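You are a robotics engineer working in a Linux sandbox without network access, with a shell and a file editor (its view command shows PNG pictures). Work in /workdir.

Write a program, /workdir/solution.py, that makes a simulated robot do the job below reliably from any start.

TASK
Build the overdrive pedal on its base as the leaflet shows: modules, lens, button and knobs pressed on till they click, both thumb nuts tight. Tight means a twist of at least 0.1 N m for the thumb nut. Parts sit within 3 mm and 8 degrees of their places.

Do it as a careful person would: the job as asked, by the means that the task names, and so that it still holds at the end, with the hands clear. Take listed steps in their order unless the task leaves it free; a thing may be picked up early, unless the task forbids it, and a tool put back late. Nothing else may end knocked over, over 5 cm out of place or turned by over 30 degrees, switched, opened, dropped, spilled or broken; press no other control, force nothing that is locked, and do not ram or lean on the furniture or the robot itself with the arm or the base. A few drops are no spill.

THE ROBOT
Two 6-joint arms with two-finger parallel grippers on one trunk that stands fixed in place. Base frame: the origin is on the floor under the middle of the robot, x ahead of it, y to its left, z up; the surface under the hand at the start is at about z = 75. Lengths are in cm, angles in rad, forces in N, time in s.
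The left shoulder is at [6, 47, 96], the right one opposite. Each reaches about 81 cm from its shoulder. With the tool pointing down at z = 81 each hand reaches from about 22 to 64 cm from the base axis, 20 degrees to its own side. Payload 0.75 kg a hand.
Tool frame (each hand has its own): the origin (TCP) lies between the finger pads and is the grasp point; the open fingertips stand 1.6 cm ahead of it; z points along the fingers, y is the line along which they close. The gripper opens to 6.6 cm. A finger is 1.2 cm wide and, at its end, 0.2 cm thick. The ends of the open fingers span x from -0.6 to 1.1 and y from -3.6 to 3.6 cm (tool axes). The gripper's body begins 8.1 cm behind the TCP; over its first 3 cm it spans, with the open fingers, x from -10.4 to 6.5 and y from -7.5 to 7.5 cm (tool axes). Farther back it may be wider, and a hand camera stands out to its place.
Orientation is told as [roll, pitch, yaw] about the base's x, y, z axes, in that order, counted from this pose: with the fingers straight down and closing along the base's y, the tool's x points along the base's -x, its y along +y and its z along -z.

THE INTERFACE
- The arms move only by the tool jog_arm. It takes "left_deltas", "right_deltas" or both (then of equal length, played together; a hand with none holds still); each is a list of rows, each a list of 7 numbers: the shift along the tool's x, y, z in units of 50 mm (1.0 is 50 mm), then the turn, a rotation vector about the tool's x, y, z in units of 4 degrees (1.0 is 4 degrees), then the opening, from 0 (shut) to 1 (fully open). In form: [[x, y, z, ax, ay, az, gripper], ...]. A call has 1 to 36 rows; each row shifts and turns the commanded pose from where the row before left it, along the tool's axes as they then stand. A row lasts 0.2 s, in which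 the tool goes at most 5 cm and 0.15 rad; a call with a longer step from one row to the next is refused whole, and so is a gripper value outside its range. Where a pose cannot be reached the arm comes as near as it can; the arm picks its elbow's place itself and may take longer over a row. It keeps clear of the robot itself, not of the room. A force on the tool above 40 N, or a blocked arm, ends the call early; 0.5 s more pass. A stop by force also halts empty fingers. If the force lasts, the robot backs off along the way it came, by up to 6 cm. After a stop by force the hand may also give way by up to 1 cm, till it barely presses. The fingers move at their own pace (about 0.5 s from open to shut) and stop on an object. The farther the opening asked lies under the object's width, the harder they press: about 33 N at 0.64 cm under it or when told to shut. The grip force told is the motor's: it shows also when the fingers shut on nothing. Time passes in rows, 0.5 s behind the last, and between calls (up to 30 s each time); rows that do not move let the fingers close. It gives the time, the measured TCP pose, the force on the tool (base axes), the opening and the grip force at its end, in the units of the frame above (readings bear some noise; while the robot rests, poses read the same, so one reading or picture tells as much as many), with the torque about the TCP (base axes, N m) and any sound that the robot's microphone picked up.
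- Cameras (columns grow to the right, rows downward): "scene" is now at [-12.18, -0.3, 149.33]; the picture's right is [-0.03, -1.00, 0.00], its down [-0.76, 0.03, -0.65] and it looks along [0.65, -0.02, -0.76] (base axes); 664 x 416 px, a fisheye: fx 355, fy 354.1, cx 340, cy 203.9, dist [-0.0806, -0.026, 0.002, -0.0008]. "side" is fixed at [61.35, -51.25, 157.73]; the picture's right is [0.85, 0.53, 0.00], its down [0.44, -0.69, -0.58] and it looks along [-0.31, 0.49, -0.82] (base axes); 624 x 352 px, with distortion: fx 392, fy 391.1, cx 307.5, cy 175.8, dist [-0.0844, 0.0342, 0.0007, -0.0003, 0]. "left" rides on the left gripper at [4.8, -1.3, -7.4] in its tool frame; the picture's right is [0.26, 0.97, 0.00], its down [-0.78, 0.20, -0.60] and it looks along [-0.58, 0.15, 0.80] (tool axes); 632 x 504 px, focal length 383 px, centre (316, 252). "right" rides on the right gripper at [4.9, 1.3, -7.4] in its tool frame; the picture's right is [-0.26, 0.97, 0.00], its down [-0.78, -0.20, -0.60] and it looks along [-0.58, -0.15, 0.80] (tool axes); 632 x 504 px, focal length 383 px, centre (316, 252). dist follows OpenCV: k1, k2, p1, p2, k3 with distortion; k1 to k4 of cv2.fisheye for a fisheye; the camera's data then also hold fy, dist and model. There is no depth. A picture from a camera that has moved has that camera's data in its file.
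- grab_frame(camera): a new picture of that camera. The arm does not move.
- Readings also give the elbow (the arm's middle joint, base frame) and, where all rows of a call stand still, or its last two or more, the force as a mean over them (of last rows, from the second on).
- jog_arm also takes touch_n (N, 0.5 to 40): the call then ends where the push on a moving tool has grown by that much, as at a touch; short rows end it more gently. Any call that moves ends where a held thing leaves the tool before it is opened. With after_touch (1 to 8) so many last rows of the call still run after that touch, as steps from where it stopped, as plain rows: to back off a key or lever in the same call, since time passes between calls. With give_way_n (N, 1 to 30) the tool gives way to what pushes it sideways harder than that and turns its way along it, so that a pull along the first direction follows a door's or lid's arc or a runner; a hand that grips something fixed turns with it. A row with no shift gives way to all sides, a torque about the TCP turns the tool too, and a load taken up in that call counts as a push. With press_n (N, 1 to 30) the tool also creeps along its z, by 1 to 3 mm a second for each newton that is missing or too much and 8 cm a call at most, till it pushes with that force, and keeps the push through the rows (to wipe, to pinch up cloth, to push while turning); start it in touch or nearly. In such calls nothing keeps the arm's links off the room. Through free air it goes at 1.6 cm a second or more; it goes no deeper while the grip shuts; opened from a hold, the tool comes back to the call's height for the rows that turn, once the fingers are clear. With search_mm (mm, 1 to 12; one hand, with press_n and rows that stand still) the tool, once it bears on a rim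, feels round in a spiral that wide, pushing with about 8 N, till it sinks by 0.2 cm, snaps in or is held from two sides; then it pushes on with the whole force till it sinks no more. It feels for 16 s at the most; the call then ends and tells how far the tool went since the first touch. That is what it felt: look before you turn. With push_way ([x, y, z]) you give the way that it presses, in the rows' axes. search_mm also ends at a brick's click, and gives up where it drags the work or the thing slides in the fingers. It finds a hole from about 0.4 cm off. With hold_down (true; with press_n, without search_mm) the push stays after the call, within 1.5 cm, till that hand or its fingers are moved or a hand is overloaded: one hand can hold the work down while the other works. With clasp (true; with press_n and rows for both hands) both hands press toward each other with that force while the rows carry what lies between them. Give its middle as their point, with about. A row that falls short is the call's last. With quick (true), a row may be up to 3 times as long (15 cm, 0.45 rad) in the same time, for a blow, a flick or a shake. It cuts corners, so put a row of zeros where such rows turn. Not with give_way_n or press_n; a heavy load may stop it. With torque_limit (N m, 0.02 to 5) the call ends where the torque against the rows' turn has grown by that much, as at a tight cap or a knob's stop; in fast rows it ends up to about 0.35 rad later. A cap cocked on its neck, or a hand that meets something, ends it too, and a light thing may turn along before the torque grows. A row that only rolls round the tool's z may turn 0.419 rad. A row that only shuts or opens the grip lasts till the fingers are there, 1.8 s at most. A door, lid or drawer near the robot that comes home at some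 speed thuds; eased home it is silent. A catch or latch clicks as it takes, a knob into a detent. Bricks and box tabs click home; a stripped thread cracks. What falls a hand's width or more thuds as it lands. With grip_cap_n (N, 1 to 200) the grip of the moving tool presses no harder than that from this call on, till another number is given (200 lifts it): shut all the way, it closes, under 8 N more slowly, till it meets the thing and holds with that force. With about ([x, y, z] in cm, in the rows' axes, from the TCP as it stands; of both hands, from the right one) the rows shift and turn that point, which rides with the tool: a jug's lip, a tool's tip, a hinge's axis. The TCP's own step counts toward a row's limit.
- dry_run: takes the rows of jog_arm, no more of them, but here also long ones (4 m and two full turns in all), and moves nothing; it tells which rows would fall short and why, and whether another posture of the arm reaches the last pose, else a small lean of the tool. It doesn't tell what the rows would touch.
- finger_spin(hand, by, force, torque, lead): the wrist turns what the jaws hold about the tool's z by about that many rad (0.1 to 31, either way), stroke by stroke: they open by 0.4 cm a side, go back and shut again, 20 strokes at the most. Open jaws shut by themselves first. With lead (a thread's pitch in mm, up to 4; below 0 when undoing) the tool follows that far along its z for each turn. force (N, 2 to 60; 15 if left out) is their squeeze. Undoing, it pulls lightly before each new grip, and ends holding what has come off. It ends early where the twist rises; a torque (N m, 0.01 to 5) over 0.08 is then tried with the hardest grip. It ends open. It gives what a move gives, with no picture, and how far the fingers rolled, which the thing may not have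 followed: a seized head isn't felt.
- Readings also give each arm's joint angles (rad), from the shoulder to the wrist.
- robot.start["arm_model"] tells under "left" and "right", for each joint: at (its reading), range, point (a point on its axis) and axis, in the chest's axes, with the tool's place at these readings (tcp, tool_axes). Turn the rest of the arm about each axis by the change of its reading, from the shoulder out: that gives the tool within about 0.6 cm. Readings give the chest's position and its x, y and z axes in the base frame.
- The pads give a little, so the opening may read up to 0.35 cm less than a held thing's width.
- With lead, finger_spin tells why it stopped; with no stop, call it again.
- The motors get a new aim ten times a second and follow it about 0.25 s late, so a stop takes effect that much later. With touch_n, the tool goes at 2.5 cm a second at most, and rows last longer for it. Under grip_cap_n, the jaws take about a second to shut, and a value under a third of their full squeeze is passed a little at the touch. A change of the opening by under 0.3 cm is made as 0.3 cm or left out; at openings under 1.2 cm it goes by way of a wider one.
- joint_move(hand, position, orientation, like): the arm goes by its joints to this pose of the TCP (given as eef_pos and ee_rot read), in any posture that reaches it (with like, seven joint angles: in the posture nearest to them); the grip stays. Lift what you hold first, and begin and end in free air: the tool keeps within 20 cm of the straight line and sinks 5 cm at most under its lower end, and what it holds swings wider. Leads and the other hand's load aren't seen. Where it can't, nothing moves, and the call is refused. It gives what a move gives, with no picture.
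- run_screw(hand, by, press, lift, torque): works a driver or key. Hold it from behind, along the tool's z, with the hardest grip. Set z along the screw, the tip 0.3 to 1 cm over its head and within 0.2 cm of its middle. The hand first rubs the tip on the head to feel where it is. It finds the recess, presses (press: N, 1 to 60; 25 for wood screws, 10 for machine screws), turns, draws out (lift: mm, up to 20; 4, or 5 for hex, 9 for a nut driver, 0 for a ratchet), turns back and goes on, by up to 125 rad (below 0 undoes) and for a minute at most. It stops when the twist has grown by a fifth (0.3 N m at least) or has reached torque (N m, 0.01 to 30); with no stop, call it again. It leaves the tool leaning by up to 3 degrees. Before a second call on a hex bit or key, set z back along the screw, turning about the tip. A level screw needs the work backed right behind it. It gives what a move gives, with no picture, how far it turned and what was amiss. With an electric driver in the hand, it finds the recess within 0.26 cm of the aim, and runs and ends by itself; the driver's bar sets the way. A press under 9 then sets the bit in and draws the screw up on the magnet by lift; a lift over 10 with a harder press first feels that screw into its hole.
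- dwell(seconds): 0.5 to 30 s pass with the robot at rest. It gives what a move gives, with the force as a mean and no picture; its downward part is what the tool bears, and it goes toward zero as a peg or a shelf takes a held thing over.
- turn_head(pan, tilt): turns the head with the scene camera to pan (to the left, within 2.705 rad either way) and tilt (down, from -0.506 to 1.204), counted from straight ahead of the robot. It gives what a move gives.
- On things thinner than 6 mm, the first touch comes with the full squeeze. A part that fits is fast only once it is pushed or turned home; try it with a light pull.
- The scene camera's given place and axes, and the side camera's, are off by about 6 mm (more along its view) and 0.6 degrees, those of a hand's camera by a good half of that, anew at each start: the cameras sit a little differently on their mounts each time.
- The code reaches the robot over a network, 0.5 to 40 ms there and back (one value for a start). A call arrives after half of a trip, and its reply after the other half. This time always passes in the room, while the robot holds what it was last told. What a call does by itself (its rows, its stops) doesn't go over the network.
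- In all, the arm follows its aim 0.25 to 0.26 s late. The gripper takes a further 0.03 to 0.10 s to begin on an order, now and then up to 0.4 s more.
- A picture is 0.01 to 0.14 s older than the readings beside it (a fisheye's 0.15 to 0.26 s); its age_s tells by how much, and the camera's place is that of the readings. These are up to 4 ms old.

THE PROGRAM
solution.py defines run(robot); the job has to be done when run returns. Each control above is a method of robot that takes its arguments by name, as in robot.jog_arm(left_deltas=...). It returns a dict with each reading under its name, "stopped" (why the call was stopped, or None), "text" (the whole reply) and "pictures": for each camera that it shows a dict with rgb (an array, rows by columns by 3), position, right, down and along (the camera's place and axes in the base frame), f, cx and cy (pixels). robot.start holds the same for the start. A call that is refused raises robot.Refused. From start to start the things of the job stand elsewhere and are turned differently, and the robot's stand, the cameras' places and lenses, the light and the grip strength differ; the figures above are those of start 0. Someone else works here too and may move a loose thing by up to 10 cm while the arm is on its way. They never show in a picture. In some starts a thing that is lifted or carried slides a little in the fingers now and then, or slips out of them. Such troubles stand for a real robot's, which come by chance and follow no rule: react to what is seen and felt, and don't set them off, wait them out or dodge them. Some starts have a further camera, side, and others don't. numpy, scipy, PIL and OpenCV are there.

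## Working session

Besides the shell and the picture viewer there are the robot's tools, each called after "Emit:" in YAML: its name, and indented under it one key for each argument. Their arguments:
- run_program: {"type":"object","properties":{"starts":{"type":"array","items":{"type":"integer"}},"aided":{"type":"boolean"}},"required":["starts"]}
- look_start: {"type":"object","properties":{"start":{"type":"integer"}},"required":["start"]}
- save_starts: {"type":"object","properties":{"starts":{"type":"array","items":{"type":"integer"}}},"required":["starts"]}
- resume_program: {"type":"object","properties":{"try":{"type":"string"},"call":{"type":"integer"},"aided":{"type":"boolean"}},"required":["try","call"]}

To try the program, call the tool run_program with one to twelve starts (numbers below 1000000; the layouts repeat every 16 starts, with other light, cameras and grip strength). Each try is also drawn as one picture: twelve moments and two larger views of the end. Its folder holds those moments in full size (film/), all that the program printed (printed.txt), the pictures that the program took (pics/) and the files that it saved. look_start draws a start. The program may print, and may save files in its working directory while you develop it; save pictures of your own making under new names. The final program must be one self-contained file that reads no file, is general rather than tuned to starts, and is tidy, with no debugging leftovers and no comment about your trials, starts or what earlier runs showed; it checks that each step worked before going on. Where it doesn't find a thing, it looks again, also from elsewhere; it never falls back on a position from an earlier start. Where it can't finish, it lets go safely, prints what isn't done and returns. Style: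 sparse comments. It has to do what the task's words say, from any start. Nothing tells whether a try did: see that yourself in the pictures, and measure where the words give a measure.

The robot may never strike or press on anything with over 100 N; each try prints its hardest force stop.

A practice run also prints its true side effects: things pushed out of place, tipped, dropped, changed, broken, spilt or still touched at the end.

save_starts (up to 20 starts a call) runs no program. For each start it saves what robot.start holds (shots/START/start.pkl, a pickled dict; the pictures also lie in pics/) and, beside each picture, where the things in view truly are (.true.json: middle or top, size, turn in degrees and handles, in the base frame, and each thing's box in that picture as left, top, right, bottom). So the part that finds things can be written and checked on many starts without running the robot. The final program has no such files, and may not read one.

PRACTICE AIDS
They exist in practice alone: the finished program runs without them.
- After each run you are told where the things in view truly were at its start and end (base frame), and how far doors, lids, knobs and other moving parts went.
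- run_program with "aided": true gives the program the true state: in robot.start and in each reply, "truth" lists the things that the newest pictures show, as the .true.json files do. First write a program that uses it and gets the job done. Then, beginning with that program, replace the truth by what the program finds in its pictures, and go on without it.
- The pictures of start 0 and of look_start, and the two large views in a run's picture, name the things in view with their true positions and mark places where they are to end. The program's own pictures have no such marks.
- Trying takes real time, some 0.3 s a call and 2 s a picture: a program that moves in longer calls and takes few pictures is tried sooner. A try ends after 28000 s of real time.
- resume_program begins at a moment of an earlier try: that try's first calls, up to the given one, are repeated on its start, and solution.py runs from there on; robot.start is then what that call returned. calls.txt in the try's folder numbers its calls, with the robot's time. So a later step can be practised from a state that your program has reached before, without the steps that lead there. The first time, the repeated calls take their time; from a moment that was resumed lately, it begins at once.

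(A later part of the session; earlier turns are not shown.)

Emit:
run_program:
  starts: [113,114,115,116,117,118,119,120,121,122,123,124]
  aided: true

```text
start 113: the program ran to its end; ended at 1583 s after 937 calls; force stops 0; side effects: none; picture: runs/046_start113/film.png
truly, at the start (base frame, cm): block battery middle [34.5, -15.7, 76.7], turned -109.0 degrees; long spacer middle [36.1, 5.0, 76.8], turned 135.0 degrees; long spacer middle [45.6, 24.1, 76.8], turned 106.0 degrees; pedal circuit board middle [52.0, 0.0, 78.8], turned -90.0 degrees; short spacer middle [32.0, 15.6, 75.8], turned 136.0 degrees; short spacer middle [46.5, 14.1, 76.7], turned -64.0 degrees; pedal cover middle [51.8, 25.5, 78.2], turned -90.0 degrees; tone module middle [53.0, -12.6, 76.5], turned 72.0 degrees; tone module middle [51.1, -21.0, 76.5], turned 54.0 degrees; tone module middle [45.0, -30.2, 76.5], turned 65.0 degrees; thumb nut middle [48.8, -12.7, 76.5], turned 79.0 degrees; thumb nut middle [42.7, -26.0, 76.5], turned 17.0 degrees; lamp lens middle [53.8, -31.0, 76.4], turned -90.0 degrees; foot button middle [44.1, -35.2, 76.5], turned -169.0 degrees; pedal knob middle [52.9, -25.6, 76.8], turned 111.0 degrees; pedal knob middle [53.8, -17.4, 76.8], turned -93.0 degrees
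truly, at the end (base frame, cm): block battery middle [42.6, 0.0, 77.2], turned -90.0 degrees; long spacer middle [42.6, 9.5, 77.3], turned 150.0 degrees; long spacer middle [42.6, -9.5, 77.3], turned 107.0 degrees; pedal circuit board middle [42.6, 0.0, 80.2], turned -90.0 degrees; short spacer middle [42.6, -9.6, 79.2], turned 61.0 degrees; short spacer middle [42.6, 9.4, 79.2], turned -131.0 degrees; pedal cover middle [42.6, 0.0, 78.7], turned -90.0 degrees; tone module middle [42.6, 4.7, 79.2], turned 90.0 degrees; tone module middle [42.6, 1.3, 79.2], turned 90.0 degrees; tone module middle [42.6, -3.2, 79.2], turned -90.0 degrees; thumb nut middle [42.6, 9.5, 81.0], turned 59.0 degrees; thumb nut middle [42.6, -9.5, 81.0], turned 13.0 degrees; lamp lens middle [42.6, -3.4, 80.9], turned -15.0 degrees; foot button middle [42.6, -6.4, 81.9], turned -139.0 degrees; pedal knob middle [42.6, -0.4, 81.4], turned 141.0 degrees; pedal knob middle [42.6, 6.4, 81.4], turned -34.0 degrees
Trying again, as the blue module did not click.
The pedal is built.
2815 s; cpu 190 MB 267

start 114: the program ran to its end; ended at 509 s after 285 calls; force stops 0; side effects: none; picture: runs/046_start114/film.png
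truly, at the start (base frame, cm): block battery middle [42.6, -28.4, 76.7], turned -29.0 degrees; long spacer middle [33.9, 18.5, 75.9], turned 102.0 degrees; long spacer middle [56.0, 20.2, 76.8], turned 2.0 degrees; pedal circuit board middle [57.0, 0.0, 78.8], turned -90.0 degrees; short spacer middle [41.4, 16.1, 76.7], turned -50.0 degrees; short spacer middle [52.6, 20.7, 76.7], turned -135.0 degrees; pedal cover middle [47.4, 32.6, 78.2], turned 23.0 degrees; tone module middle [53.4, -19.4, 76.5], turned -99.0 degrees; tone module middle [57.3, -16.4, 76.5], turned -157.0 degrees; tone module middle [47.9, -29.6, 76.5], turned -26.0 degrees; thumb nut middle [47.4, -16.0, 76.5], turned -90.0 degrees; thumb nut middle [51.9, -23.1, 76.5], turned -42.0 degrees; lamp lens middle [57.0, -22.6, 76.4], turned 149.0 degrees; foot button middle [48.8, -36.4, 76.5], turned 146.0 degrees; pedal knob middle [52.8, -13.7, 76.8], turned -5.0 degrees; pedal knob middle [58.1, -25.8, 76.8], turned -179.0 degrees
truly, at the end (base frame, cm): block battery middle [47.6, -0.1, 77.2], turned -90.0 degrees; long spacer middle [47.6, -9.6, 77.3], turned 84.0 degrees; long spacer middle [47.7, 9.4, 77.3], turned 0.0 degrees; pedal circuit board middle [52.5, -0.4, 77.3], turned -91.0 degrees; short spacer middle [41.4, 16.1, 76.7], turned -50.0 degrees; short spacer middle [52.6, 20.7, 76.7], turned -135.0 degrees; pedal cover middle [47.4, 32.6, 78.2], turned 23.0 degrees; tone module middle [53.4, -19.4, 76.5], turned -100.0 degrees; tone module middle [57.3, -16.4, 76.5], turned -158.0 degrees; tone module middle [47.9, -29.6, 76.5], turned -26.0 degrees; thumb nut middle [47.4, -16.0, 76.5], turned -90.0 degrees; thumb nut middle [51.9, -23.1, 76.5], turned -42.0 degrees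; lamp lens middle [57.0, -22.6, 76.4], turned 149.0 degrees; foot button middle [48.8, -36.4, 76.5], turned 146.0 degrees; pedal knob middle [52.8, -13.7, 76.8], turned -5.0 degrees; pedal knob middle [58.1, -25.8, 76.8], turned -179.0 degrees
Trying again, as the long spacer went missing.
Trying again, as the board went missing.
Trying again, as the board lies on its back.
Trying again, as the board lies on its back.
Trying again, as the board lies on its back.
Trying again, as the board lies on its back.
Trying again, as the board lies on its back.
Trying again, as the board lies on its back.
Trying again, as the board lies on its back.
Trying again, as the board lies on its back.
Trying again, as the board lies on its back.
Trying again, as the board lies on its back.
Stopped: the board lies on its back. Not done: board, red module, yellow module, blue module, short spacer, short spacer, cover, nut, nut, button, lens, knob, knob, knob.
960 s; cpu 132 MB 278

start 115: the program ran to its end; ended at 1713 s after 1029 calls; force stops 0; side effects: none; picture: runs/046_start115/film.png
truly, at the start (base frame, cm): block battery middle [39.9, -28.9, 76.7], turned 50.0 degrees; long spacer middle [36.1, 26.8, 76.8], turned 136.0 degrees; long spacer middle [50.8, 18.3, 76.8], turned -155.0 degrees; pedal circuit board middle [52.0, 0.0, 78.8], turned -90.0 degrees; short spacer middle [31.4, 8.8, 75.8], turned -115.0 degrees; pedal cover middle [46.3, 33.8, 78.2], turned -86.0 degrees; tone module middle [53.2, -12.8, 76.5], turned -155.0 degrees; tone module middle [53.8, -26.0, 76.6], turned -96.0 degrees; tone module middle [53.8, -16.0, 76.6], turned -87.0 degrees; thumb nut middle [43.1, -17.2, 76.5], turned -170.0 degrees; thumb nut middle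 [42.4, -21.0, 76.5], turned -90.0 degrees; lamp lens middle [53.8, -31.0, 76.4], turned -90.0 degrees; foot button middle [50.3, -38.4, 76.5], turned 47.0 degrees; pedal knob middle [47.7, -16.0, 76.8], turned -90.0 degrees; pedal knob middle [47.7, -21.4, 76.8], turned -90.0 degrees; pedal knob middle [46.8, -28.9, 76.8], turned 11.0 degrees
truly, at the end (base frame, cm): block battery middle [42.6, -0.1, 77.2], turned -90.0 degrees; long spacer middle [42.7, -9.5, 77.3], turned 77.0 degrees; pedal circuit board middle [42.7, 0.0, 80.2], turned -90.0 degrees; short spacer middle [42.7, 9.5, 79.2], turned -172.0 degrees; pedal cover middle [42.7, 0.0, 78.7], turned -90.0 degrees; tone module middle [42.7, 4.7, 79.2], turned 90.0 degrees; tone module middle [42.7, 1.3, 79.2], turned -90.0 degrees; tone module middle [42.7, -3.2, 79.2], turned -91.0 degrees; thumb nut middle [42.7, 9.5, 81.0], turned 152.0 degrees; thumb nut middle [42.7, -9.5, 81.0], turned -91.0 degrees; lamp lens middle [42.6, -3.4, 80.9], turned -15.0 degrees; foot button middle [42.7, -6.4, 81.9], turned 77.0 degrees; pedal knob middle [42.7, 6.4, 81.4], turned -75.0 degrees; pedal knob middle [42.7, 3.0, 81.4], turned -76.0 degrees; pedal knob middle [42.7, -0.4, 81.4], turned 24.0 degrees; letter middle [46.8, -55.0, 75.2], turned -178.0 degrees
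truly, parts that move: adding machine zero key slides from 0 (shut) to 3 (open) mm: -0 at the start, -0 to -0 on the way, -0 at the end; adding machine one key slides from 0 (shut) to 3 (open) mm: -0 at the start, -0 to -0 on the way, -0 at the end; adding machine total key slides from 0 (shut) to 3 (open) mm: -0 at the start, -0 to -0 on the way, -0 at the end
Trying again, as the red module did not click.
The pedal is built.
3335 s; cpu 190 MB 277

start 116: the program ran to its end; ended at 1977 s after 1069 calls; force stops 0; side effects: none; picture: runs/046_start116/film.png
truly, at the start (base frame, cm): block battery middle [40.8, -12.0, 76.7], turned -11.0 degrees; long spacer middle [37.3, 27.6, 75.9], turned 138.0 degrees; long spacer middle [59.2, 19.3, 76.8], turned 2.0 degrees; pedal circuit board middle [57.0, 5.0, 78.8], turned -90.0 degrees; short spacer middle [41.8, 24.8, 76.7], turned 12.0 degrees; short spacer middle [53.7, 20.0, 76.7], turned 57.0 degrees; pedal cover middle [58.9, 34.1, 78.2], turned 14.0 degrees; tone module middle [57.2, -24.1, 76.5], turned -145.0 degrees; tone module middle [57.6, -15.1, 76.5], turned 36.0 degrees; tone module middle [56.4, -9.3, 76.5], turned -8.0 degrees; thumb nut middle [47.4, -11.0, 76.5], turned -90.0 degrees; thumb nut middle [47.4, -16.0, 76.5], turned -90.0 degrees; lamp lens middle [48.1, -27.0, 76.4], turned 137.0 degrees; foot button middle [48.9, -32.6, 76.5], turned 159.0 degrees; pedal knob middle [52.7, -11.0, 76.8], turned -90.0 degrees; pedal knob middle [52.7, -16.4, 76.8], turned -90.0 degrees
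truly, at the end (base frame, cm): block battery middle [47.7, 5.0, 77.2], turned -90.0 degrees; long spacer middle [47.8, 14.5, 77.3], turned -29.0 degrees; pedal circuit board middle [47.7, 5.1, 80.2], turned -90.0 degrees; short spacer middle [47.8, 14.5, 79.2], turned 29.0 degrees; pedal cover middle [47.7, 5.1, 78.7], turned -90.0 degrees; tone module middle [47.7, 9.8, 79.2], turned 91.0 degrees; tone module middle [47.7, 6.4, 79.2], turned 90.0 degrees; tone module middle [47.7, 1.9, 79.2], turned -89.0 degrees; thumb nut middle [47.8, 14.5, 81.0], turned -96.0 degrees; thumb nut middle [47.8, -4.5, 81.0], turned -112.0 degrees; lamp lens middle [47.7, 1.7, 80.9], turned 166.0 degrees; foot button middle [47.7, -1.3, 81.9], turned -173.0 degrees; pedal knob middle [47.7, 11.5, 81.4], turned -91.0 degrees; pedal knob middle [47.7, 8.1, 81.4], turned -74.0 degrees; pedal knob middle [47.7, 4.7, 81.4], turned -91.0 degrees; letter middle [51.8, -50.0, 75.2], turned -178.0 degrees
truly, parts that move: adding machine zero key slides from 0 (shut) to 3 (open) mm: -0 at the start, -0 to -0 on the way, -0 at the end; adding machine total key slides from 0 (shut) to 3 (open) mm: -0 at the start, -0 to -0 on the way, -0 at the end; label printer print key slides from 0 (shut) to 3 (open) mm: -0 at the start, -0 to -0 on the way, -0 at the end; adding machine one key slides from 0 (shut) to 3 (open) mm: -0 at the start, -0 to -0 on the way, -0 at the end
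Trying again, as the yellow module did not click.
The pedal is built.
3580 s; cpu 218 MB 269

start 117: the program ran to its end; ended at 778 s after 470 calls; force stops 0; side effects: none; picture: runs/046_start117/film.png
truly, at the start (base frame, cm): block battery middle [35.2, -13.8, 76.7], turned -59.0 degrees; long spacer middle [37.6, 9.1, 76.8], turned 128.0 degrees; long spacer middle [50.9, 12.8, 76.8], turned 28.0 degrees; pedal circuit board middle [52.0, 0.0, 78.8], turned -90.0 degrees; short spacer middle [32.3, 9.5, 75.8], turned 94.0 degrees; short spacer middle [57.5, 13.9, 75.6], turned 84.0 degrees; pedal cover middle [40.9, 31.7, 78.2], turned -21.0 degrees; tone module middle [52.9, -21.6, 76.5], turned 136.0 degrees; tone module middle [53.8, -26.0, 76.6], turned -96.0 degrees; tone module middle [49.3, -17.2, 76.5], turned 93.0 degrees; thumb nut middle [42.4, -16.0, 76.5], turned -90.0 degrees; thumb nut middle [45.7, -14.0, 76.5], turned -119.0 degrees; lamp lens middle [49.4, -24.5, 76.4], turned 92.0 degrees; foot button middle [44.9, -38.2, 76.5], turned -38.0 degrees; pedal knob middle [44.1, -30.9, 76.8], turned 80.0 degrees; pedal knob middle [47.7, -21.4, 76.8], turned -90.0 degrees
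truly, at the end (base frame, cm): block battery middle [42.6, 0.0, 77.2], turned -90.0 degrees; long spacer middle [42.7, 9.5, 77.3], turned 85.0 degrees; long spacer middle [42.7, -9.5, 77.3], turned -15.0 degrees; pedal circuit board middle [45.5, -1.4, 79.4], turned -88.0 degrees; short spacer middle [32.3, 9.5, 75.8], turned 94.0 degrees; short spacer middle [57.5, 13.9, 75.6], turned 84.0 degrees; pedal cover middle [40.9, 31.7, 78.2], turned -21.0 degrees; tone module middle [52.9, -21.6, 76.5], turned 137.0 degrees; tone module middle [53.8, -26.0, 76.6], turned -96.0 degrees; tone module middle [36.8, -24.0, 76.5], turned 159.0 degrees; thumb nut middle [39.9, -19.6, 76.5], turned -90.0 degrees; thumb nut middle [34.9, -19.5, 76.5], turned -167.0 degrees; lamp lens middle [49.4, -24.5, 76.4], turned 92.0 degrees; foot button middle [44.9, -38.2, 76.5], turned -38.0 degrees; pedal knob middle [44.1, -30.9, 76.8], turned 80.0 degrees; pedal knob middle [47.7, -21.4, 76.8], turned -90.0 degrees
Trying again, as the battery did not go in.
Trying again, as the board went missing.
Trying again, as the board went missing.
Trying again, as no grip reaches the board.
Trying again, as no grip reaches the board.
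Trying again, as no grip reaches the board.
Trying again, as no grip reaches the board.
Trying again, as no grip reaches the board.
Trying again, as no grip reaches the board.
Trying again, as no grip reaches the board.
Trying again, as no grip reaches the board.
Trying again, as no grip reaches the board.
Stopped: no grip reaches the board. Not done: board, red module, yellow module, blue module, short spacer, short spacer, cover, nut, nut, button, lens, knob, knob, knob.
1616 s; cpu 165 MB 291

start 118: the program ran to its end; ended at 3177 s after 1788 calls; force stops 0; side effects: none; picture: runs/046_start118/film.png
truly, at the start (base frame, cm): block battery middle [42.3, -11.9, 76.7], turned 95.0 degrees; long spacer middle [38.4, 20.8, 76.8], turned 51.0 degrees; long spacer middle [38.3, -0.3, 76.8], turned 36.0 degrees; pedal circuit board middle [57.0, 10.0, 78.8], turned -90.0 degrees; short spacer middle [36.5, 8.6, 75.6], turned 94.0 degrees; short spacer middle [49.9, 37.3, 76.7], turned -148.0 degrees; pedal cover middle [59.4, 41.9, 78.2], turned 93.0 degrees; tone module middle [48.2, -15.8, 76.5], turned -143.0 degrees; tone module middle [51.7, -17.4, 76.5], turned -61.0 degrees; tone module middle [58.1, -4.4, 76.5], turned 95.0 degrees; thumb nut middle [54.8, -4.1, 76.5], turned 93.0 degrees; thumb nut middle [47.6, -5.3, 76.5], turned 58.0 degrees; lamp lens middle [52.8, -7.8, 76.4], turned -98.0 degrees; foot button middle [56.4, -31.0, 76.5], turned 121.0 degrees; pedal knob middle [53.7, -11.9, 76.8], turned 10.0 degrees; pedal knob middle [47.7, -22.0, 76.8], turned 178.0 degrees
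truly, at the end (base frame, cm): block battery middle [47.7, 10.0, 77.2], turned -90.0 degrees; long spacer middle [47.8, 19.5, 77.3], turned 66.0 degrees; long spacer middle [47.7, 0.5, 77.3], turned 52.0 degrees; pedal circuit board middle [47.7, 10.0, 80.2], turned -90.0 degrees; short spacer middle [47.7, 19.5, 79.2], turned -102.0 degrees; short spacer middle [47.6, 0.5, 79.2], turned 171.0 degrees; pedal cover middle [47.6, 10.0, 78.7], turned -90.0 degrees; tone module middle [47.7, 14.7, 79.2], turned 89.0 degrees; tone module middle [47.7, 11.3, 79.2], turned -90.0 degrees; tone module middle [47.6, 6.8, 79.2], turned -90.0 degrees; thumb nut middle [47.7, 19.5, 81.0], turned 57.0 degrees; thumb nut middle [47.7, 0.5, 81.0], turned 21.0 degrees; foot button middle [47.6, 3.6, 81.9], turned 151.0 degrees; pedal knob middle [40.4, 8.1, 76.8], turned 65.0 degrees; pedal knob middle [47.7, 13.0, 81.4], turned -112.0 degrees; pedal knob middle [47.7, 16.4, 81.4], turned -41.0 degrees
Trying again, as the yellow module did not click.
Trying again, as the blue module did not click.
Trying again, as the knob went missing.
Trying again, as a knob was not found.
Trying again, as the knob went missing.
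Trying again, as a knob was not found.
Trying again, as the knob went missing.
Trying again, as a knob was not found.
Trying again, as the knob went missing.
Trying again, as a knob was not found.
Trying again, as the knob went missing.
Trying again, as a knob was not found.
Trying again, as the knob went missing.
Trying again, as a knob was not found.
Trying again, as the knob went missing.
Stopped: a knob was not found. Not done: knob.
4551 s; cpu 470 MB 267

start 119: the program ran to its end; ended at 1708 s after 1033 calls; force stops 0; side effects: none; picture: runs/046_start119/film.png
truly, at the start (base frame, cm): block battery middle [37.8, -16.1, 76.7], turned 0.0 degrees; long spacer middle [34.6, 36.6, 76.8], turned 103.0 degrees; long spacer middle [46.0, 38.8, 76.8], turned -111.0 degrees; pedal circuit board middle [52.0, 15.0, 78.8], turned -90.0 degrees; short spacer middle [36.1, 28.7, 76.7], turned 149.0 degrees; short spacer middle [43.2, 31.8, 76.7], turned 42.0 degrees; pedal cover middle [44.3, 46.9, 78.2], turned 164.0 degrees; tone module middle [53.8, -6.0, 76.6], turned -82.0 degrees; tone module middle [42.6, -12.6, 76.5], turned -68.0 degrees; tone module middle [47.4, -8.4, 76.5], turned 114.0 degrees; thumb nut middle [42.6, -3.2, 76.5], turned 24.0 degrees; thumb nut middle [52.4, -8.8, 76.5], turned -89.0 degrees; lamp lens middle [42.9, 1.1, 76.4], turned 128.0 degrees; foot button middle [49.2, -21.0, 76.5], turned 20.0 degrees; pedal knob middle [51.3, -1.8, 76.8], turned -19.0 degrees; pedal knob middle [42.4, -7.7, 76.8], turned -50.0 degrees
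truly, at the end (base frame, cm): block battery middle [42.6, 15.1, 77.2], turned -90.0 degrees; long spacer middle [42.7, 24.5, 77.3], turned 89.0 degrees; long spacer middle [42.6, 5.5, 77.3], turned -143.0 degrees; pedal circuit board middle [42.6, 15.0, 80.2], turned -90.0 degrees; short spacer middle [42.7, 24.5, 79.2], turned 120.0 degrees; short spacer middle [42.6, 5.5, 79.2], turned 0.0 degrees; pedal cover middle [42.6, 15.0, 78.7], turned -90.0 degrees; tone module middle [42.6, 19.7, 79.2], turned -90.0 degrees; tone module middle [42.6, 16.3, 79.2], turned 90.0 degrees; tone module middle [42.6, 11.8, 79.2], turned -90.0 degrees; thumb nut middle [42.6, 24.5, 81.0], turned 26.0 degrees; thumb nut middle [42.6, 5.5, 81.0], turned -92.0 degrees; lamp lens middle [42.6, 11.6, 80.9], turned 155.0 degrees; foot button middle [42.6, 8.6, 81.9], turned 65.0 degrees; pedal knob middle [42.6, 21.4, 81.4], turned -20.0 degrees; pedal knob middle [42.6, 18.0, 81.4], turned -51.0 degrees
Trying again, as the blue module went missing.
Trying again, as the blue module did not click.
Trying again, as the short spacer went missing.
Trying again, as the short spacer went missing.
The pedal is built.
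2922 s; cpu 200 MB 279

start 120: the program ran to its end; ended at 1921 s after 1131 calls; force stops 0; side effects: none; picture: runs/046_start120/film.png
truly, at the start (base frame, cm): block battery middle [36.3, -21.5, 76.7], turned -62.0 degrees; long spacer middle [36.7, 13.3, 76.8], turned 103.0 degrees; pedal circuit board middle [52.0, 0.0, 78.8], turned -90.0 degrees; short spacer middle [35.0, 10.4, 76.7], turned 47.0 degrees; short spacer middle [47.8, 9.9, 76.7], turned 84.0 degrees; pedal cover middle [40.2, 29.4, 78.2], turned -64.0 degrees; tone module middle [46.6, -14.0, 76.5], turned -42.0 degrees; tone module middle [51.1, -29.0, 76.5], turned 7.0 degrees; tone module middle [53.4, -13.9, 76.5], turned -115.0 degrees; thumb nut middle [42.4, -16.0, 76.5], turned -90.0 degrees; thumb nut middle [43.7, -26.6, 76.5], turned 20.0 degrees; lamp lens middle [53.8, -31.0, 76.4], turned -90.0 degrees; foot button middle [42.7, -40.8, 76.5], turned -36.0 degrees; pedal knob middle [45.6, -32.4, 76.8], turned -87.0 degrees; pedal knob middle [47.7, -21.4, 76.8], turned -90.0 degrees; pedal knob middle [43.2, -22.8, 76.8], turned -171.0 degrees
truly, at the end (base frame, cm): block battery middle [42.6, -0.1, 77.2], turned -90.0 degrees; long spacer middle [42.7, 9.4, 77.3], turned 99.0 degrees; pedal circuit board middle [42.7, 0.0, 80.2], turned -90.0 degrees; short spacer middle [42.6, -9.5, 79.2], turned 34.0 degrees; short spacer middle [42.7, 9.4, 79.2], turned 24.0 degrees; pedal cover middle [42.6, 0.0, 78.7], turned -90.0 degrees; tone module middle [42.7, 4.7, 79.2], turned -90.0 degrees; tone module middle [42.7, 1.3, 79.2], turned 90.0 degrees; tone module middle [42.7, -3.2, 79.2], turned 90.0 degrees; thumb nut middle [42.7, 9.4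, 81.0], turned -152.0 degrees; thumb nut middle [42.7, -9.6, 81.0], turned 27.0 degrees; lamp lens middle [42.6, -3.4, 80.9], turned -16.0 degrees; foot button middle [42.7, -6.4, 81.9], turned -8.0 degrees; pedal knob middle [42.7, -0.4, 81.4], turned -61.0 degrees; pedal knob middle [42.7, 6.4, 81.4], turned -78.0 degrees; pedal knob middle [42.7, 3.0, 81.4], turned -143.0 degrees
Trying again, as the board went missing.
Trying again, as the red module did not click.
Trying again, as the blue module did not click.
Trying again, as the blue module went missing.
The pedal is built.
3251 s; cpu 249 MB 276

start 121: the program ran to its end; ended at 1614 s after 967 calls; force stops 0; side effects: none; picture: runs/046_start121/film.png
truly, at the start (base frame, cm): block battery middle [38.4, -16.1, 76.7], turned 83.0 degrees; long spacer middle [35.5, 41.8, 76.8], turned 108.0 degrees; long spacer middle [45.8, 28.9, 76.8], turned 158.0 degrees; pedal circuit board middle [52.0, 15.0, 78.8], turned -90.0 degrees; short spacer middle [30.8, 10.7, 75.8], turned 166.0 degrees; short spacer middle [40.7, 44.2, 76.7], turned -94.0 degrees; pedal cover middle [53.6, 45.4, 78.2], turned -91.0 degrees; tone module middle [53.1, -5.2, 76.5], turned -67.0 degrees; tone module middle [45.7, -17.4, 76.5], turned 85.0 degrees; tone module middle [53.8, -1.0, 76.6], turned -87.0 degrees; thumb nut middle [49.9, -15.3, 76.5], turned 24.0 degrees; thumb nut middle [42.7, -9.7, 76.5], turned -54.0 degrees; lamp lens middle [45.4, -13.8, 76.4], turned 10.0 degrees; foot button middle [50.8, -25.6, 76.5], turned -156.0 degrees; pedal knob middle [47.7, -1.0, 76.8], turned -90.0 degrees; pedal knob middle [42.8, -2.3, 76.8], turned -134.0 degrees
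truly, at the end (base frame, cm): block battery middle [42.6, 15.1, 77.2], turned -90.0 degrees; long spacer middle [42.7, 5.5, 77.3], turned 63.0 degrees; long spacer middle [42.6, 24.5, 77.3], turned 146.0 degrees; pedal circuit board middle [42.6, 15.0, 80.2], turned -90.0 degrees; short spacer middle [42.7, 24.5, 79.2], turned 151.0 degrees; short spacer middle [42.6, 5.5, 79.2], turned -157.0 degrees; pedal cover middle [42.6, 15.1, 78.7], turned -90.0 degrees; tone module middle [42.6, 19.7, 79.2], turned -90.0 degrees; tone module middle [42.6, 16.3, 79.2], turned 90.0 degrees; tone module middle [42.6, 11.8, 79.2], turned -90.0 degrees; thumb nut middle [42.6, 5.5, 81.0], turned 35.0 degrees; thumb nut middle [42.7, 24.5, 81.0], turned -28.0 degrees; foot button middle [42.6, 8.6, 81.9], turned -80.0 degrees; pedal knob middle [42.6, 21.4, 81.4], turned -90.0 degrees; pedal knob middle [42.6, 18.0, 81.4], turned -135.0 degrees; pedal knob middle [42.6, 14.6, 81.4], turned -6.0 degrees
The pedal is built.
2865 s; cpu 184 MB 258

start 122: the program ran to its end; ended at 2130 s after 1259 calls; force stops 0; side effects: none; picture: runs/046_start122/film.png
truly, at the start (base frame, cm): block battery middle [35.5, -8.9, 76.7], turned 108.0 degrees; long spacer middle [36.6, 1.3, 76.8], turned -67.0 degrees; long spacer middle [46.6, 15.2, 76.8], turned 0.0 degrees; pedal circuit board middle [52.0, 0.0, 78.8], turned -90.0 degrees; short spacer middle [34.1, 20.3, 76.7], turned 66.0 degrees; short spacer middle [45.5, 27.0, 76.7], turned -134.0 degrees; pedal cover middle [51.8, 25.5, 78.2], turned -90.0 degrees; tone module middle [43.4, -25.5, 76.5], turned -78.0 degrees; tone module middle [47.8, -12.7, 76.5], turned 89.0 degrees; tone module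 middle [50.3, -30.6, 76.5], turned -109.0 degrees; thumb nut middle [44.1, -13.3, 76.5], turned -79.0 degrees; thumb nut middle [50.1, -27.3, 76.5], turned -86.0 degrees; lamp lens middle [45.3, -20.3, 76.4], turned 77.0 degrees; foot button middle [44.8, -41.1, 76.5], turned 34.0 degrees; pedal knob middle [47.7, -16.0, 76.8], turned -90.0 degrees; pedal knob middle [53.3, -18.5, 76.8], turned 104.0 degrees
truly, at the end (base frame, cm): block battery middle [42.7, 0.0, 77.2], turned -90.0 degrees; long spacer middle [42.7, -9.5, 77.3], turned -113.0 degrees; long spacer middle [42.7, 9.4, 77.3], turned -44.0 degrees; pedal circuit board middle [42.7, 0.0, 80.2], turned -90.0 degrees; short spacer middle [42.7, 9.5, 79.2], turned 46.0 degrees; short spacer middle [42.6, -9.5, 79.2], turned -153.0 degrees; pedal cover middle [42.6, 0.0, 78.7], turned -90.0 degrees; tone module middle [42.7, 4.7, 79.2], turned -90.0 degrees; tone module middle [42.7, 1.3, 79.2], turned 89.0 degrees; tone module middle [42.7, -3.2, 79.2], turned 89.0 degrees; thumb nut middle [42.7, 9.5, 81.0], turned -99.0 degrees; thumb nut middle [42.7, -9.5, 81.0], turned -104.0 degrees; lamp lens middle [42.6, -3.4, 80.9], turned 133.0 degrees; foot button middle [42.6, -6.4, 81.9], turned 76.0 degrees; pedal knob middle [42.7, 6.4, 81.4], turned -76.0 degrees; pedal knob middle [42.7, 3.0, 81.4], turned 147.0 degrees
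Trying again, as the red module did not click.
Trying again, as the blue module did not click.
Trying again, as the blue module went missing.
Trying again, as the blue module did not click.
Trying again, as the blue module was not caught.
Trying again, as the blue module was not caught.
Trying again, as the blue module was not caught.
The pedal is built.
3588 s; cpu 246 MB 269

start 123: the program ran to its end; ended at 750 s after 399 calls; force stops 0; side effects: none; picture: runs/046_start123/film.png
truly, at the start (base frame, cm): block battery middle [37.7, -22.1, 76.7], turned -93.0 degrees; long spacer middle [37.1, 29.1, 76.8], turned -86.0 degrees; long spacer middle [45.9, 33.6, 76.8], turned -29.0 degrees; pedal circuit board middle [52.0, 0.0, 78.8], turned -90.0 degrees; short spacer middle [25.7, -4.6, 75.8], turned 7.0 degrees; short spacer middle [40.6, 24.5, 76.7], turned -34.0 degrees; pedal cover middle [51.8, 25.5, 78.2], turned -90.0 degrees; tone module middle [53.8, -21.0, 76.6], turned -82.0 degrees; tone module middle [52.0, -32.3, 76.5], turned 55.0 degrees; tone module middle [53.8, -16.0, 76.6], turned -87.0 degrees; thumb nut middle [53.6, -12.9, 76.5], turned -92.0 degrees; thumb nut middle [52.7, -27.7, 76.5], turned 124.0 degrees; lamp lens middle [42.4, -15.0, 76.4], turned 150.0 degrees; foot button middle [44.4, -34.1, 76.5], turned -157.0 degrees; pedal knob middle [47.7, -16.0, 76.8], turned -90.0 degrees; pedal knob middle [42.1, -19.6, 76.8], turned -58.0 degrees
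truly, at the end (base frame, cm): block battery middle [42.6, -0.1, 77.2], turned -90.0 degrees; long spacer middle [42.6, 9.5, 77.3], turned -102.0 degrees; long spacer middle [42.6, -9.5, 77.3], turned -44.0 degrees; pedal circuit board middle [45.5, 0.3, 79.2], turned -90.0 degrees; short spacer middle [25.7, -4.6, 75.8], turned 7.0 degrees; short spacer middle [40.6, 24.5, 76.7], turned -34.0 degrees; pedal cover middle [51.8, 25.5, 78.2], turned -90.0 degrees; tone module middle [53.8, -21.0, 76.6], turned -82.0 degrees; tone module middle [52.0, -32.3, 76.5], turned 56.0 degrees; tone module middle [53.8, -16.0, 76.6], turned -87.0 degrees; thumb nut middle [53.6, -12.9, 76.5], turned -92.0 degrees; thumb nut middle [52.7, -27.7, 76.5], turned 124.0 degrees; lamp lens middle [38.4, -15.9, 76.4], turned 151.0 degrees; foot button middle [44.4, -34.1, 76.5], turned -157.0 degrees; pedal knob middle [35.2, -20.5, 76.8], turned -74.0 degrees; pedal knob middle [42.1, -19.6, 76.8], turned -58.0 degrees
Trying again, as the board went missing.
Trying again, as the board went missing.
Trying again, as the board went missing.
Trying again, as a board was not found.
Trying again, as the board went missing.
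Trying again, as no grip reaches the board.
Trying again, as no grip reaches the board.
Trying again, as no grip reaches the board.
Trying again, as no grip reaches the board.
Trying again, as no grip reaches the board.
Trying again, as no grip reaches the board.
Stopped: no grip reaches the board. Not done: board, red module, yellow module, blue module, short spacer, short spacer, cover, nut, nut, button, lens, knob, knob, knob.
1266 s; cpu 194 MB 291

start 124: the program ran to its end; ended at 204 s after 128 calls; force stops 0; side effects: none; picture: runs/046_start124/film.png
truly, at the start (base frame, cm): block battery middle [43.5, -21.3, 76.7], turned -165.0 degrees; long spacer middle [39.7, 32.8, 76.8], turned -4.0 degrees; long spacer middle [46.3, 34.0, 76.8], turned -52.0 degrees; pedal circuit board middle [57.0, 10.0, 78.8], turned -90.0 degrees; short spacer middle [36.7, 8.9, 75.6], turned -133.0 degrees; short spacer middle [49.1, 35.2, 76.7], turned 170.0 degrees; pedal cover middle [55.8, 34.4, 78.2], turned -98.0 degrees; tone module middle [56.9, -11.2, 76.5], turned -137.0 degrees; tone module middle [56.9, -17.9, 76.5], turned -69.0 degrees; tone module middle [58.8, -6.0, 76.6], turned -87.0 degrees; thumb nut middle [50.6, -7.6, 76.5], turned 178.0 degrees; thumb nut middle [47.4, -11.0, 76.5], turned -90.0 degrees; lamp lens middle [54.1, -4.0, 76.4], turned 98.0 degrees; foot button middle [54.0, -29.1, 76.5], turned -160.0 degrees; pedal knob middle [52.8, -15.2, 76.8], turned 180.0 degrees; pedal knob middle [49.2, -20.9, 76.8], turned 25.0 degrees
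truly, at the end (base frame, cm): block battery middle [43.5, -21.3, 76.7], turned -165.0 degrees; long spacer middle [39.7, 32.8, 76.8], turned -4.0 degrees; long spacer middle [46.3, 34.0, 76.8], turned -52.0 degrees; pedal circuit board middle [57.0, 10.0, 78.8], turned -90.0 degrees; short spacer middle [36.7, 8.9, 75.6], turned -133.0 degrees; short spacer middle [49.1, 35.2, 76.7], turned 170.0 degrees; pedal cover middle [55.8, 34.4, 78.2], turned -98.0 degrees; tone module middle [56.9, -11.2, 76.5], turned -137.0 degrees; tone module middle [56.9, -17.9, 76.5], turned -69.0 degrees; tone module middle [58.8, -6.0, 76.6], turned -87.0 degrees; thumb nut middle [50.6, -7.6, 76.5], turned 178.0 degrees; thumb nut middle [47.4, -11.0, 76.5], turned -90.0 degrees; lamp lens middle [54.1, -4.0, 76.4], turned 98.0 degrees; foot button middle [54.0, -29.1, 76.5], turned -160.0 degrees; pedal knob middle [52.8, -15.2, 76.8], turned 180.0 degrees; pedal knob middle [49.2, -20.9, 76.8], turned 25.0 degrees
Trying again, as the right fingers were not made out.
Trying again, as the right fingers were not made out.
Stopped: the right fingers were not made out. Not done: long spacer, long spacer, battery, board, red module, yellow module, blue module, short spacer, short spacer, cover, nut, nut, button, lens, knob, knob, knob.
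250 s; cpu 26 MB 175
```

```bash
cd /workdir; grep -n -E "mount|TROUBLE" runs/046_start124/log.txt | cut -c1-200; ls runs/046_start124 | head -60; cat dev/v.py
```

```text
1:[21 c12 p4] mount left [-0.05  0.07 -0.39  0.01 -0.01 -0.  ] [0.76 0.8  0.85 0.86 0.87 0.91] [-0.15 -0.07]
12:[81 c43 p17] TROUBLE the right fingers were not made out 
13:[101 c55 p21] mount left [ 0.   -0.    0.02  0.   -0.    0.  ] [0.72 0.8  0.85 0.85 0.86 0.9 ] [-0.15 -0.07]
24:[154 c85 p34] TROUBLE the right fingers were not made out 
25:[178 c97 p38] mount left [ 0.    0.   -0.01 -0.   -0.   -0.  ] [0.78 0.87 0.84 0.88 0.87 0.9 ] [-0.15 -0.07]
36:[247 c127 p51] TROUBLE the right fingers were not made out 
calls.txt
film
film.png
im0000.png
im0001.png
im0002.png
im0003.png
im0004.png
im0005.png
im0006.png
im0007.png
im0008.png
im0009.png
im0010.png
im0011.png
im0012.png
im0013.png
im0014.png
im0015.png
im0016.png
im0017.png
im0018.png
im0019.png
im0020.png
im0021.png
im0022.png
im0023.png
im0024.png
im0025.png
im0026.png
im0027.png
im0028.png
im0029.png
im0030.png
im0031.png
im0032.png
im0033.png
im0034.png
im0035.png
im0036.png
im0037.png
im0038.png
im0039.png
im0040.png
im0041.png
im0042.png
im0043.png
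im0044.png
im0045.png
im0046.png
im0047.png
im0048.png
im0049.png
im0050.png
log.txt
moves.pkl
pics
printed.txt
shots.pkl
solution.py
import sys;sys.path.insert(0,'/workdir/dev')
from lib import *
# v.py run cols scale box(x0,y0,x1,y1 | all) idx... : pictures with the model as known after the next picture
S=load(sys.argv[1]);cols=int(sys.argv[2]);sc=float(sys.argv[3]);box=None if sys.argv[4]=='all' else [int(a) for a in sys.argv[4].split(',')];ims=[]
for a in sys.argv[5:]:
    i=int(a.rstrip('p'));s=S[i];v=shotview(s);n=S[min(i+1,len(S)-1)];back=inv(v.pose);items=[]
    held={k:h for arm,k,h in n['held'] if arm==s['arm']};mine=[k for arm,k,h in s['held'] if arm==s['arm']]
    for k,h in [(k,held.get(k,h)) for arm,k,h in s['held'] if arm==s['arm']]: items.append((SHAPES[k],inv(s['mount'])@h))
    tcp=(s['pose']@inv(s['mount']))[:3,3]
    for k,P in s['things']:
        if P is not None and (k=='base' or k in SHAPES) and not(k in mine and norm(P[:3,3]-tcp)<4.5): items.append((BASE if k=='base' else SHAPES[k],back@P))
    ims.append(label(draw(v,[] if a.endswith('p') else items,sc,box),i))
mont(ims,cols)
```

```bash
cd /workdir; grep -n -E "found knob|rival knob|TROUBLE|move knob|DONE|REGAUGE|sight knob" runs/046_start118/log.txt | cut -c1-220 | head -70
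```

```text
50:[445 c97 p44] found knob 0.99 [ 47.62 -21.79  76.76] [0. 0. 1.] 
51:[445 c97 p44] found knob 0.97 [ 48.77 -10.29  76.75] [0. 0. 1.] 
52:[445 c97 p44] found knob 0.95 [ 53.59 -11.68  76.74] [ 0. -0.  1.] 
70:[445 c97 p44]   rival knob 0.39 [62.72 55.9  75.93] [-1.  -0.  -0.2] 
75:[445 c97 p44]   rival knob 0.33 [ 61.56 -28.74  75.84] [0. 0. 1.] 
108:[553 c135 p57]    DONE long spacer ('T', [47.7, 19.5, 77.3], 67.0, 0)
133:[654 c170 p70]    DONE long spacer ('T', [47.7, 0.5, 77.3], 52.0, 0)
169:[763 c217 p89]    DONE battery ('T', [47.6, 10.1, 77.2], -90.0, 0)
192:[854 c256 p102]    DONE board ('T', [47.6, 10.1, 80.2], -90.0, 0)
232:[1057 c330 p123]    DONE red module ('T', [47.6, 14.8, 79.2], 90.0, 0)
265:[1183 c386 p142] TROUBLE the yellow module did not click 
304:[1353 c452 p163]    DONE yellow module ('T', [47.7, 11.4, 79.2], -90.0, 0)
345:[1498 c520 p186] TROUBLE the blue module did not click 
382:[1677 c587 p207]    DONE blue module ('T', [47.6, 6.9, 79.2], -90.0, 0)
411:[1774 c636 p224]    DONE short spacer ('T', [47.7, 19.6, 79.3], -101.0, 0)
434:[1860 c670 p239]    DONE short spacer ('T', [47.7, 0.6, 79.3], 171.0, 0)
455:[1933 c705 p254]    DONE cover ('T', [47.7, 10.1, 78.7], -90.0, 0)
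481:[2050 c754 p271]    DONE nut ('T', [47.6, 19.6, 81.5], 96.0, 0)
516:[2406 c842 p287]    DONE nut ('T', [47.6, 0.5, 81.5], 57.0, 0)
564:[3109 c994 p301]    DONE button ('T', [47.6, 3.7, 81.9], 151.0, 0)
591:[3217 c1050 p316]    DONE lens ('T', [47.6, 6.6, 80.9], -82.0, 0)
593:[3220 c1052 p316] move knob right stage 3.08 (48.9,-10.2) yaw 43 pitch 8 st 54.0 -> (40.1,1.7) yaw 60 pitch 7 st 56.9 w 1.68 open 2.9 hold [0.37 0.   1.25] ('T', [53.7, -11.9, 76.8], 10.0, 0)
594:[3226 c1055 p317]   sight knob 1.04 [ 0.83  0.35 -0.06  0.01 -0.02 -0.  ] 0.15
595:[3228 c1057 p318]   sight knob 1.02 [-0.01 -0.23  0.06 -0.04  0.16  0.  ] 0.15
601:[3244 c1069 p320] move knob left final 0.05 (40.3,1.2) yaw -30 pitch 0 st 57.2 -> (47.8,16.4) yaw -45 pitch 0 st 52.2 w 1.68 open 2.9 hold [0.36 0.   1.19] ('T', [53.7, -11.9, 76.8], 10.0, 0)
602:[3251 c1072 p321]   sight knob 0.86 [-0.01 -0.41 -0.01  0.04  0.06 -0.  ] 0.05
603:[3252 c1074 p322]   sight knob 0.92 [-0.13  0.05  0.    0.08  0.12 -0.  ] 0.05
622:[3322 c1103 p333]    DONE knob ('T', [53.7, -11.9, 76.8], 10.0, 0)
624:[3322 c1103 p333] move knob right stage 3.08 (53.7,-11.5) yaw 47 pitch 8 st 56.8 -> (40.1,1.7) yaw 60 pitch 7 st 56.9 w 1.68 open 2.9 hold [0.37 0.   1.25] ('T', [53.7, -11.9, 76.8], 10.0, 0)
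625:[3328 c1106 p334]   sight knob 1.04 [ 0.29  0.34 -0.06  0.13  0.06  0.  ] 0.15
626:[3330 c1108 p335]   sight knob 0.97 [ 0.32  0.25  0.04 -0.04  0.14 -0.  ] 0.15
632:[3351 c1123 p337] move knob left final 0.03 (40.4,1.4) yaw -30 pitch 0 st 57.1 -> (47.8,13.0) yaw -45 pitch 0 st 54.3 w 1.68 open 2.9 hold [0.36 0.   1.19] ('T', [40.2, 1.2, 76.8], 24.0, 0)
633:[3358 c1126 p338]   sight knob 0.85 [ 0.22 -0.94 -0.01  0.04 -0.03 -0.  ] 0.05
634:[3359 c1128 p339]   sight knob 0.91 [ 0.03 -0.01 -0.02 -0.02  0.1   0.  ] 0.05
639:[3373 c1141 p340] TROUBLE the knob went missing 
645:[3391 c1153 p345]   rival knob 0.41 [ 61.08 -11.76  76.71] [0. 0. 1.] 
646:[3391 c1153 p345]   rival knob 0.17 [47.71 10.05 81.23] [-0.  0.  1.] PIN
647:[3391 c1153 p345]   rival knob 0.16 [47.73 13.36 81.25] [-0.  0.  1.] PIN
657:[3419 c1171 p354]   rival knob 0.39 [ 60.37 -12.57  76.82] [-1.   0.  -0.2] 
658:[3419 c1171 p354]   rival knob 0.32 [58.99 55.42 75.92] [-1.  -0.  -0.2] 
659:[3419 c1171 p354]   rival knob 0.17 [47.76  9.93 81.22] [0. 0. 1.] PIN
660:[3419 c1171 p354]   rival knob 0.16 [47.71 13.38 81.25] [0. 0. 1.] PIN
672:[3456 c1193 p365]   rival knob 0.38 [ 60.98 -12.37  76.81] [-1.  -0.  -0.2] 
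673:[3456 c1193 p365]   rival knob 0.3 [59.15 55.4  75.9 ] [-1.   0.  -0.2] 
674:[3456 c1193 p365]   rival knob 0.16 [47.92  9.81 81.24] [0. 0. 1.] PIN
675:[3456 c1193 p365]   rival knob 0.15 [47.78 13.04 81.22] [0. 0. 1.] PIN
685:[3488 c1211 p374]   rival knob 0.34 [ 61.02 -13.48  75.92] [-1.  -0.  -0.2] 
686:[3488 c1211 p374]   rival knob 0.31 [58.98 55.32 75.91] [-1.  -0.  -0.2] 
687:[3488 c1211 p374]   rival knob 0.15 [47.77 13.04 81.23] [0. 0. 1.] PIN
688:[3488 c1211 p374]   rival knob 0.12 [47.56  9.87 81.43] [0. 0. 1.] PIN
700:[3528 c1233 p385]   rival knob 0.31 [58.96 55.32 75.94] [-1.  -0.  -0.2] 
701:[3528 c1233 p385]   rival knob 0.15 [47.76 13.31 81.57] [-0.  0.  1.] PIN
702:[3528 c1233 p385]   rival knob 0.14 [47.9   9.82 81.31] [ 0. -0.  1.] PIN
703:[3528 c1233 p385] TROUBLE a knob was not found 
704:[3528 c1233 p385] move knob right stage 3.23 (47.8,-21.6) yaw 28 pitch 8 st 46.2 -> (40.1,0.2) yaw 60 pitch 7 st 55.7 w 1.68 open 2.9 hold [0.37 0.   1.25] ('T', [47.7, -22.0, 76.8], 178.0, 0)
705:[3537 c1236 p386]   sight knob 0.95 [ 1.39  0.38 -0.07 -0.08  0.07 -0.  ] 0.15
706:[3539 c1238 p387]   sight knob 0.93 [ 0.49  0.23 -0.01 -0.17  0.13 -0.  ] 0.15
712:[3565 c1252 p389] move knob left final 0.17 (40.2,-0.2) yaw -60 pitch 7 st 55.7 -> (47.7,13.2) yaw -45 pitch 7 st 51.5 w 1.68 open 2.9 hold [0.37 0.   1.25] ('T', [40.2, -0.3, 76.9], -150.0, 8)
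713:[3571 c1255 p390]   sight knob 0.61 [ 0.45 -0.58  0.04  0.13  0.03 -0.  ] 0.05
714:[3573 c1257 p391]   sight knob 0.66 [-0.27 -0.39  0.22  0.24 -0.03 -0.  ] 0.05
718:[3599 c1268 p392]   REGAUGE knob 0.81 [ 5.21  0.01 -0.33 -0.    5.74 -0.  ] ('T', [40.0, 0.5, 78.1], -126.0, 2)
754:[3706 c1303 p408]    DONE knob ('T', [47.7, 13.0, 81.4], -112.0, 0)
756:[3708 c1305 p408] TROUBLE the knob went missing 
766:[3733 c1324 p417]   rival knob 0.31 [58.99 55.5  75.95] [-1.   0.  -0.2] 
767:[3733 c1324 p417]   rival knob 0.22 [47.84 10.02 81.55] [0. 0. 1.] PIN
777:[3759 c1342 p426]   rival knob 0.34 [ 61.11 -13.37  75.97] [-1.  -0.  -0.2] 
778:[3759 c1342 p426]   rival knob 0.31 [58.99 55.5  75.96] [-1.   0.  -0.2] 
779:[3759 c1342 p426]   rival knob 0.23 [47.72  9.99 81.63] [ 0. -0.  1.] PIN
791:[3797 c1364 p437]   rival knob 0.35 [ 61.08 -13.35  75.97] [-1.  -0.  -0.2] 
792:[3797 c1364 p437]   rival knob 0.3 [58.96 55.37 75.96] [-1.  -0.  -0.2] 
```

```bash
cd /workdir; sed -n 624,645p runs/046_start118/log.txt | cut -c1-260; sed -n 712,722p runs/046_start118/log.txt | cut -c1-260; python dev/v.py 046_start118 4 0.62 all 336 337 338 339 340 341 342 343 344 388 389 390
```

```text
[3322 c1103 p333] move knob right stage 3.08 (53.7,-11.5) yaw 47 pitch 8 st 56.8 -> (40.1,1.7) yaw 60 pitch 7 st 56.9 w 1.68 open 2.9 hold [0.37 0.   1.25] ('T', [53.7, -11.9, 76.8], 10.0, 0)
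[3328 c1106 p334]   sight knob 1.04 [ 0.29  0.34 -0.06  0.13  0.06  0.  ] 0.15
[3330 c1108 p335]   sight knob 0.97 [ 0.32  0.25  0.04 -0.04  0.14 -0.  ] 0.15
[3335 c1114 p335]   at grip [ 0.71 -0.36  0.55 -0.09 -0.07  0.18] [ 3.5  3.  -1.4]
[3336 c1115 p335]   gripped 1.56 1.68 33.0 [ 0.99  0.17  0.49  0.06 -0.13  0.16]
[3338 c1117 p336]   gauge knob 0.73 85.93 [ 1.33  0.06  0.08 -0.01  1.09  0.  ] width 1.56
[3343 c1119 p337]   gauge knob 0.68 85.95 [-0.1   0.    0.39 -0.02  0.23  0.  ] width 1.56
[3349 c1121 p337]   set down [-0.15 -0.46 -0.81  0.14  0.33 -0.22]
[3351 c1123 p337] move knob left final 0.03 (40.4,1.4) yaw -30 pitch 0 st 57.1 -> (47.8,13.0) yaw -45 pitch 0 st 54.3 w 1.68 open 2.9 hold [0.36 0.   1.19] ('T', [40.2, 1.2, 76.8], 24.0, 0)
[3358 c1126 p338]   sight knob 0.85 [ 0.22 -0.94 -0.01  0.04 -0.03 -0.  ] 0.05
[3359 c1128 p339]   sight knob 0.91 [ 0.03 -0.01 -0.02 -0.02  0.1   0.  ] 0.05
[3368 c1137 p339]   at grip [-0.12  0.21  0.53  0.08  0.04 -0.16] [ 1.7 -1.3 -0.2]
[3369 c1138 p339]   gripped 1.6 1.68 32.9 [-0.12  0.36  0.33  0.08  0.04 -0.17]
[3371 c1140 p340]   gauge knob 0.75 90.72 [-0.08  0.16 -0.45  0.25  0.98 -0.  ] width 1.6
[3373 c1141 p340]   < jog_arm {} stopped in row 4 (left hand): the held thing left the tool; the commanded pose is now the measured one stopped in row 4 (left hand): the held thing left the tool; the commanded pose is now the measured one
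[3373 c1141 p340] TROUBLE the knob went missing 
[3377 c1145 p341] glance left True 5 [0.6  0.91 0.78 0.5  0.84 0.8  0.   0.78] [ 61. 173.  31.  12.  55.  43.   0.  27.] [-0.39 -0.81  0.26 -0.   -0.05 -0.21]
[3379 c1147 p342] glance left True 5 [0.2  0.91 0.79 0.64 0.83 0.69 0.   0.75] [ 25. 172.  32.  50.  66.  21.   0.  33.] [ 0.24 -1.1   0.22 -0.11  0.03 -0.16]
[3382 c1149 p343] glance left True 20 [0.53 0.89 0.72 0.   0.74 0.79 0.   0.72] [ 64. 191.  30.   0.  20.  48.   0.  33.] [-0.43 -0.96 -0.91 -0.02 -0.07 -0.14]
[3384 c1151 p344] glance left True 10 [0.45 0.92 0.79 0.48 0.79 0.77 0.   0.74] [ 52. 209.  41.   5.  44.  47.   0.  38.] [ 0.49  0.76  0.63  0.14 -0.15 -0.03]
[3388 c1153 p345] glance left True 0 [0.45 0.9  0.74 0.68 0.83 0.44 0.8  0.76] [ 62. 195.  32.  66.  66.  11.  40.  30.] [ 0.02 -0.67  0.63 -0.02  0.08 -0.18]
[3391 c1153 p345]   rival knob 0.41 [ 61.08 -11.76  76.71] [0. 0. 1.] 
[3565 c1252 p389] move knob left final 0.17 (40.2,-0.2) yaw -60 pitch 7 st 55.7 -> (47.7,13.2) yaw -45 pitch 7 st 51.5 w 1.68 open 2.9 hold [0.37 0.   1.25] ('T', [40.2, -0.3, 76.9], -150.0, 8)
[3571 c1255 p390]   sight knob 0.61 [ 0.45 -0.58  0.04  0.13  0.03 -0.  ] 0.05
[3573 c1257 p391]   sight knob 0.66 [-0.27 -0.39  0.22  0.24 -0.03 -0.  ] 0.05
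[3594 c1265 p391]   at grip [-0.49  0.44  0.96 -0.12  0.15 -0.09] [ 0.6 -1.4  1.5]
[3596 c1266 p391]   gripped 1.52 1.68 32.9 [-0.73 -1.47  1.74 -0.38 -0.02 -0.04]
[3599 c1268 p392]   gauge knob 0.24 73.32 [-0.19  0.45 -0.51  0.09  0.18 -0.01] width 1.52
[3599 c1268 p392]   REGAUGE knob 0.81 [ 5.21  0.01 -0.33 -0.    5.74 -0.  ] ('T', [40.0, 0.5, 78.1], -126.0, 2)
[3599 c1268 p392]   gauge knob 0.69 99.51 [-0.64  0.34  1.25  0.28  0.79 -0.07] width 1.52
[3609 c1270 p392]   watcher at [36.33  5.33 91.1 ] 35.0 35.0
[3611 c1272 p394]   locate [0.69 0.46] [100.  25.] 0.78 [457. 647.] moved [ 0.81 -0.81  1.48] hold [ 0.24 -0.07 -0.71  0.16 -0.26 -0.04]
[3611 c1272 p394]   locate [0.66 0.54] [99. 25.] 0.78 [457. 647.] moved [ 0.52 -0.62  1.9 ] hold [-0.91  0.3   1.41  0.08 -0.77 -0.02]
```

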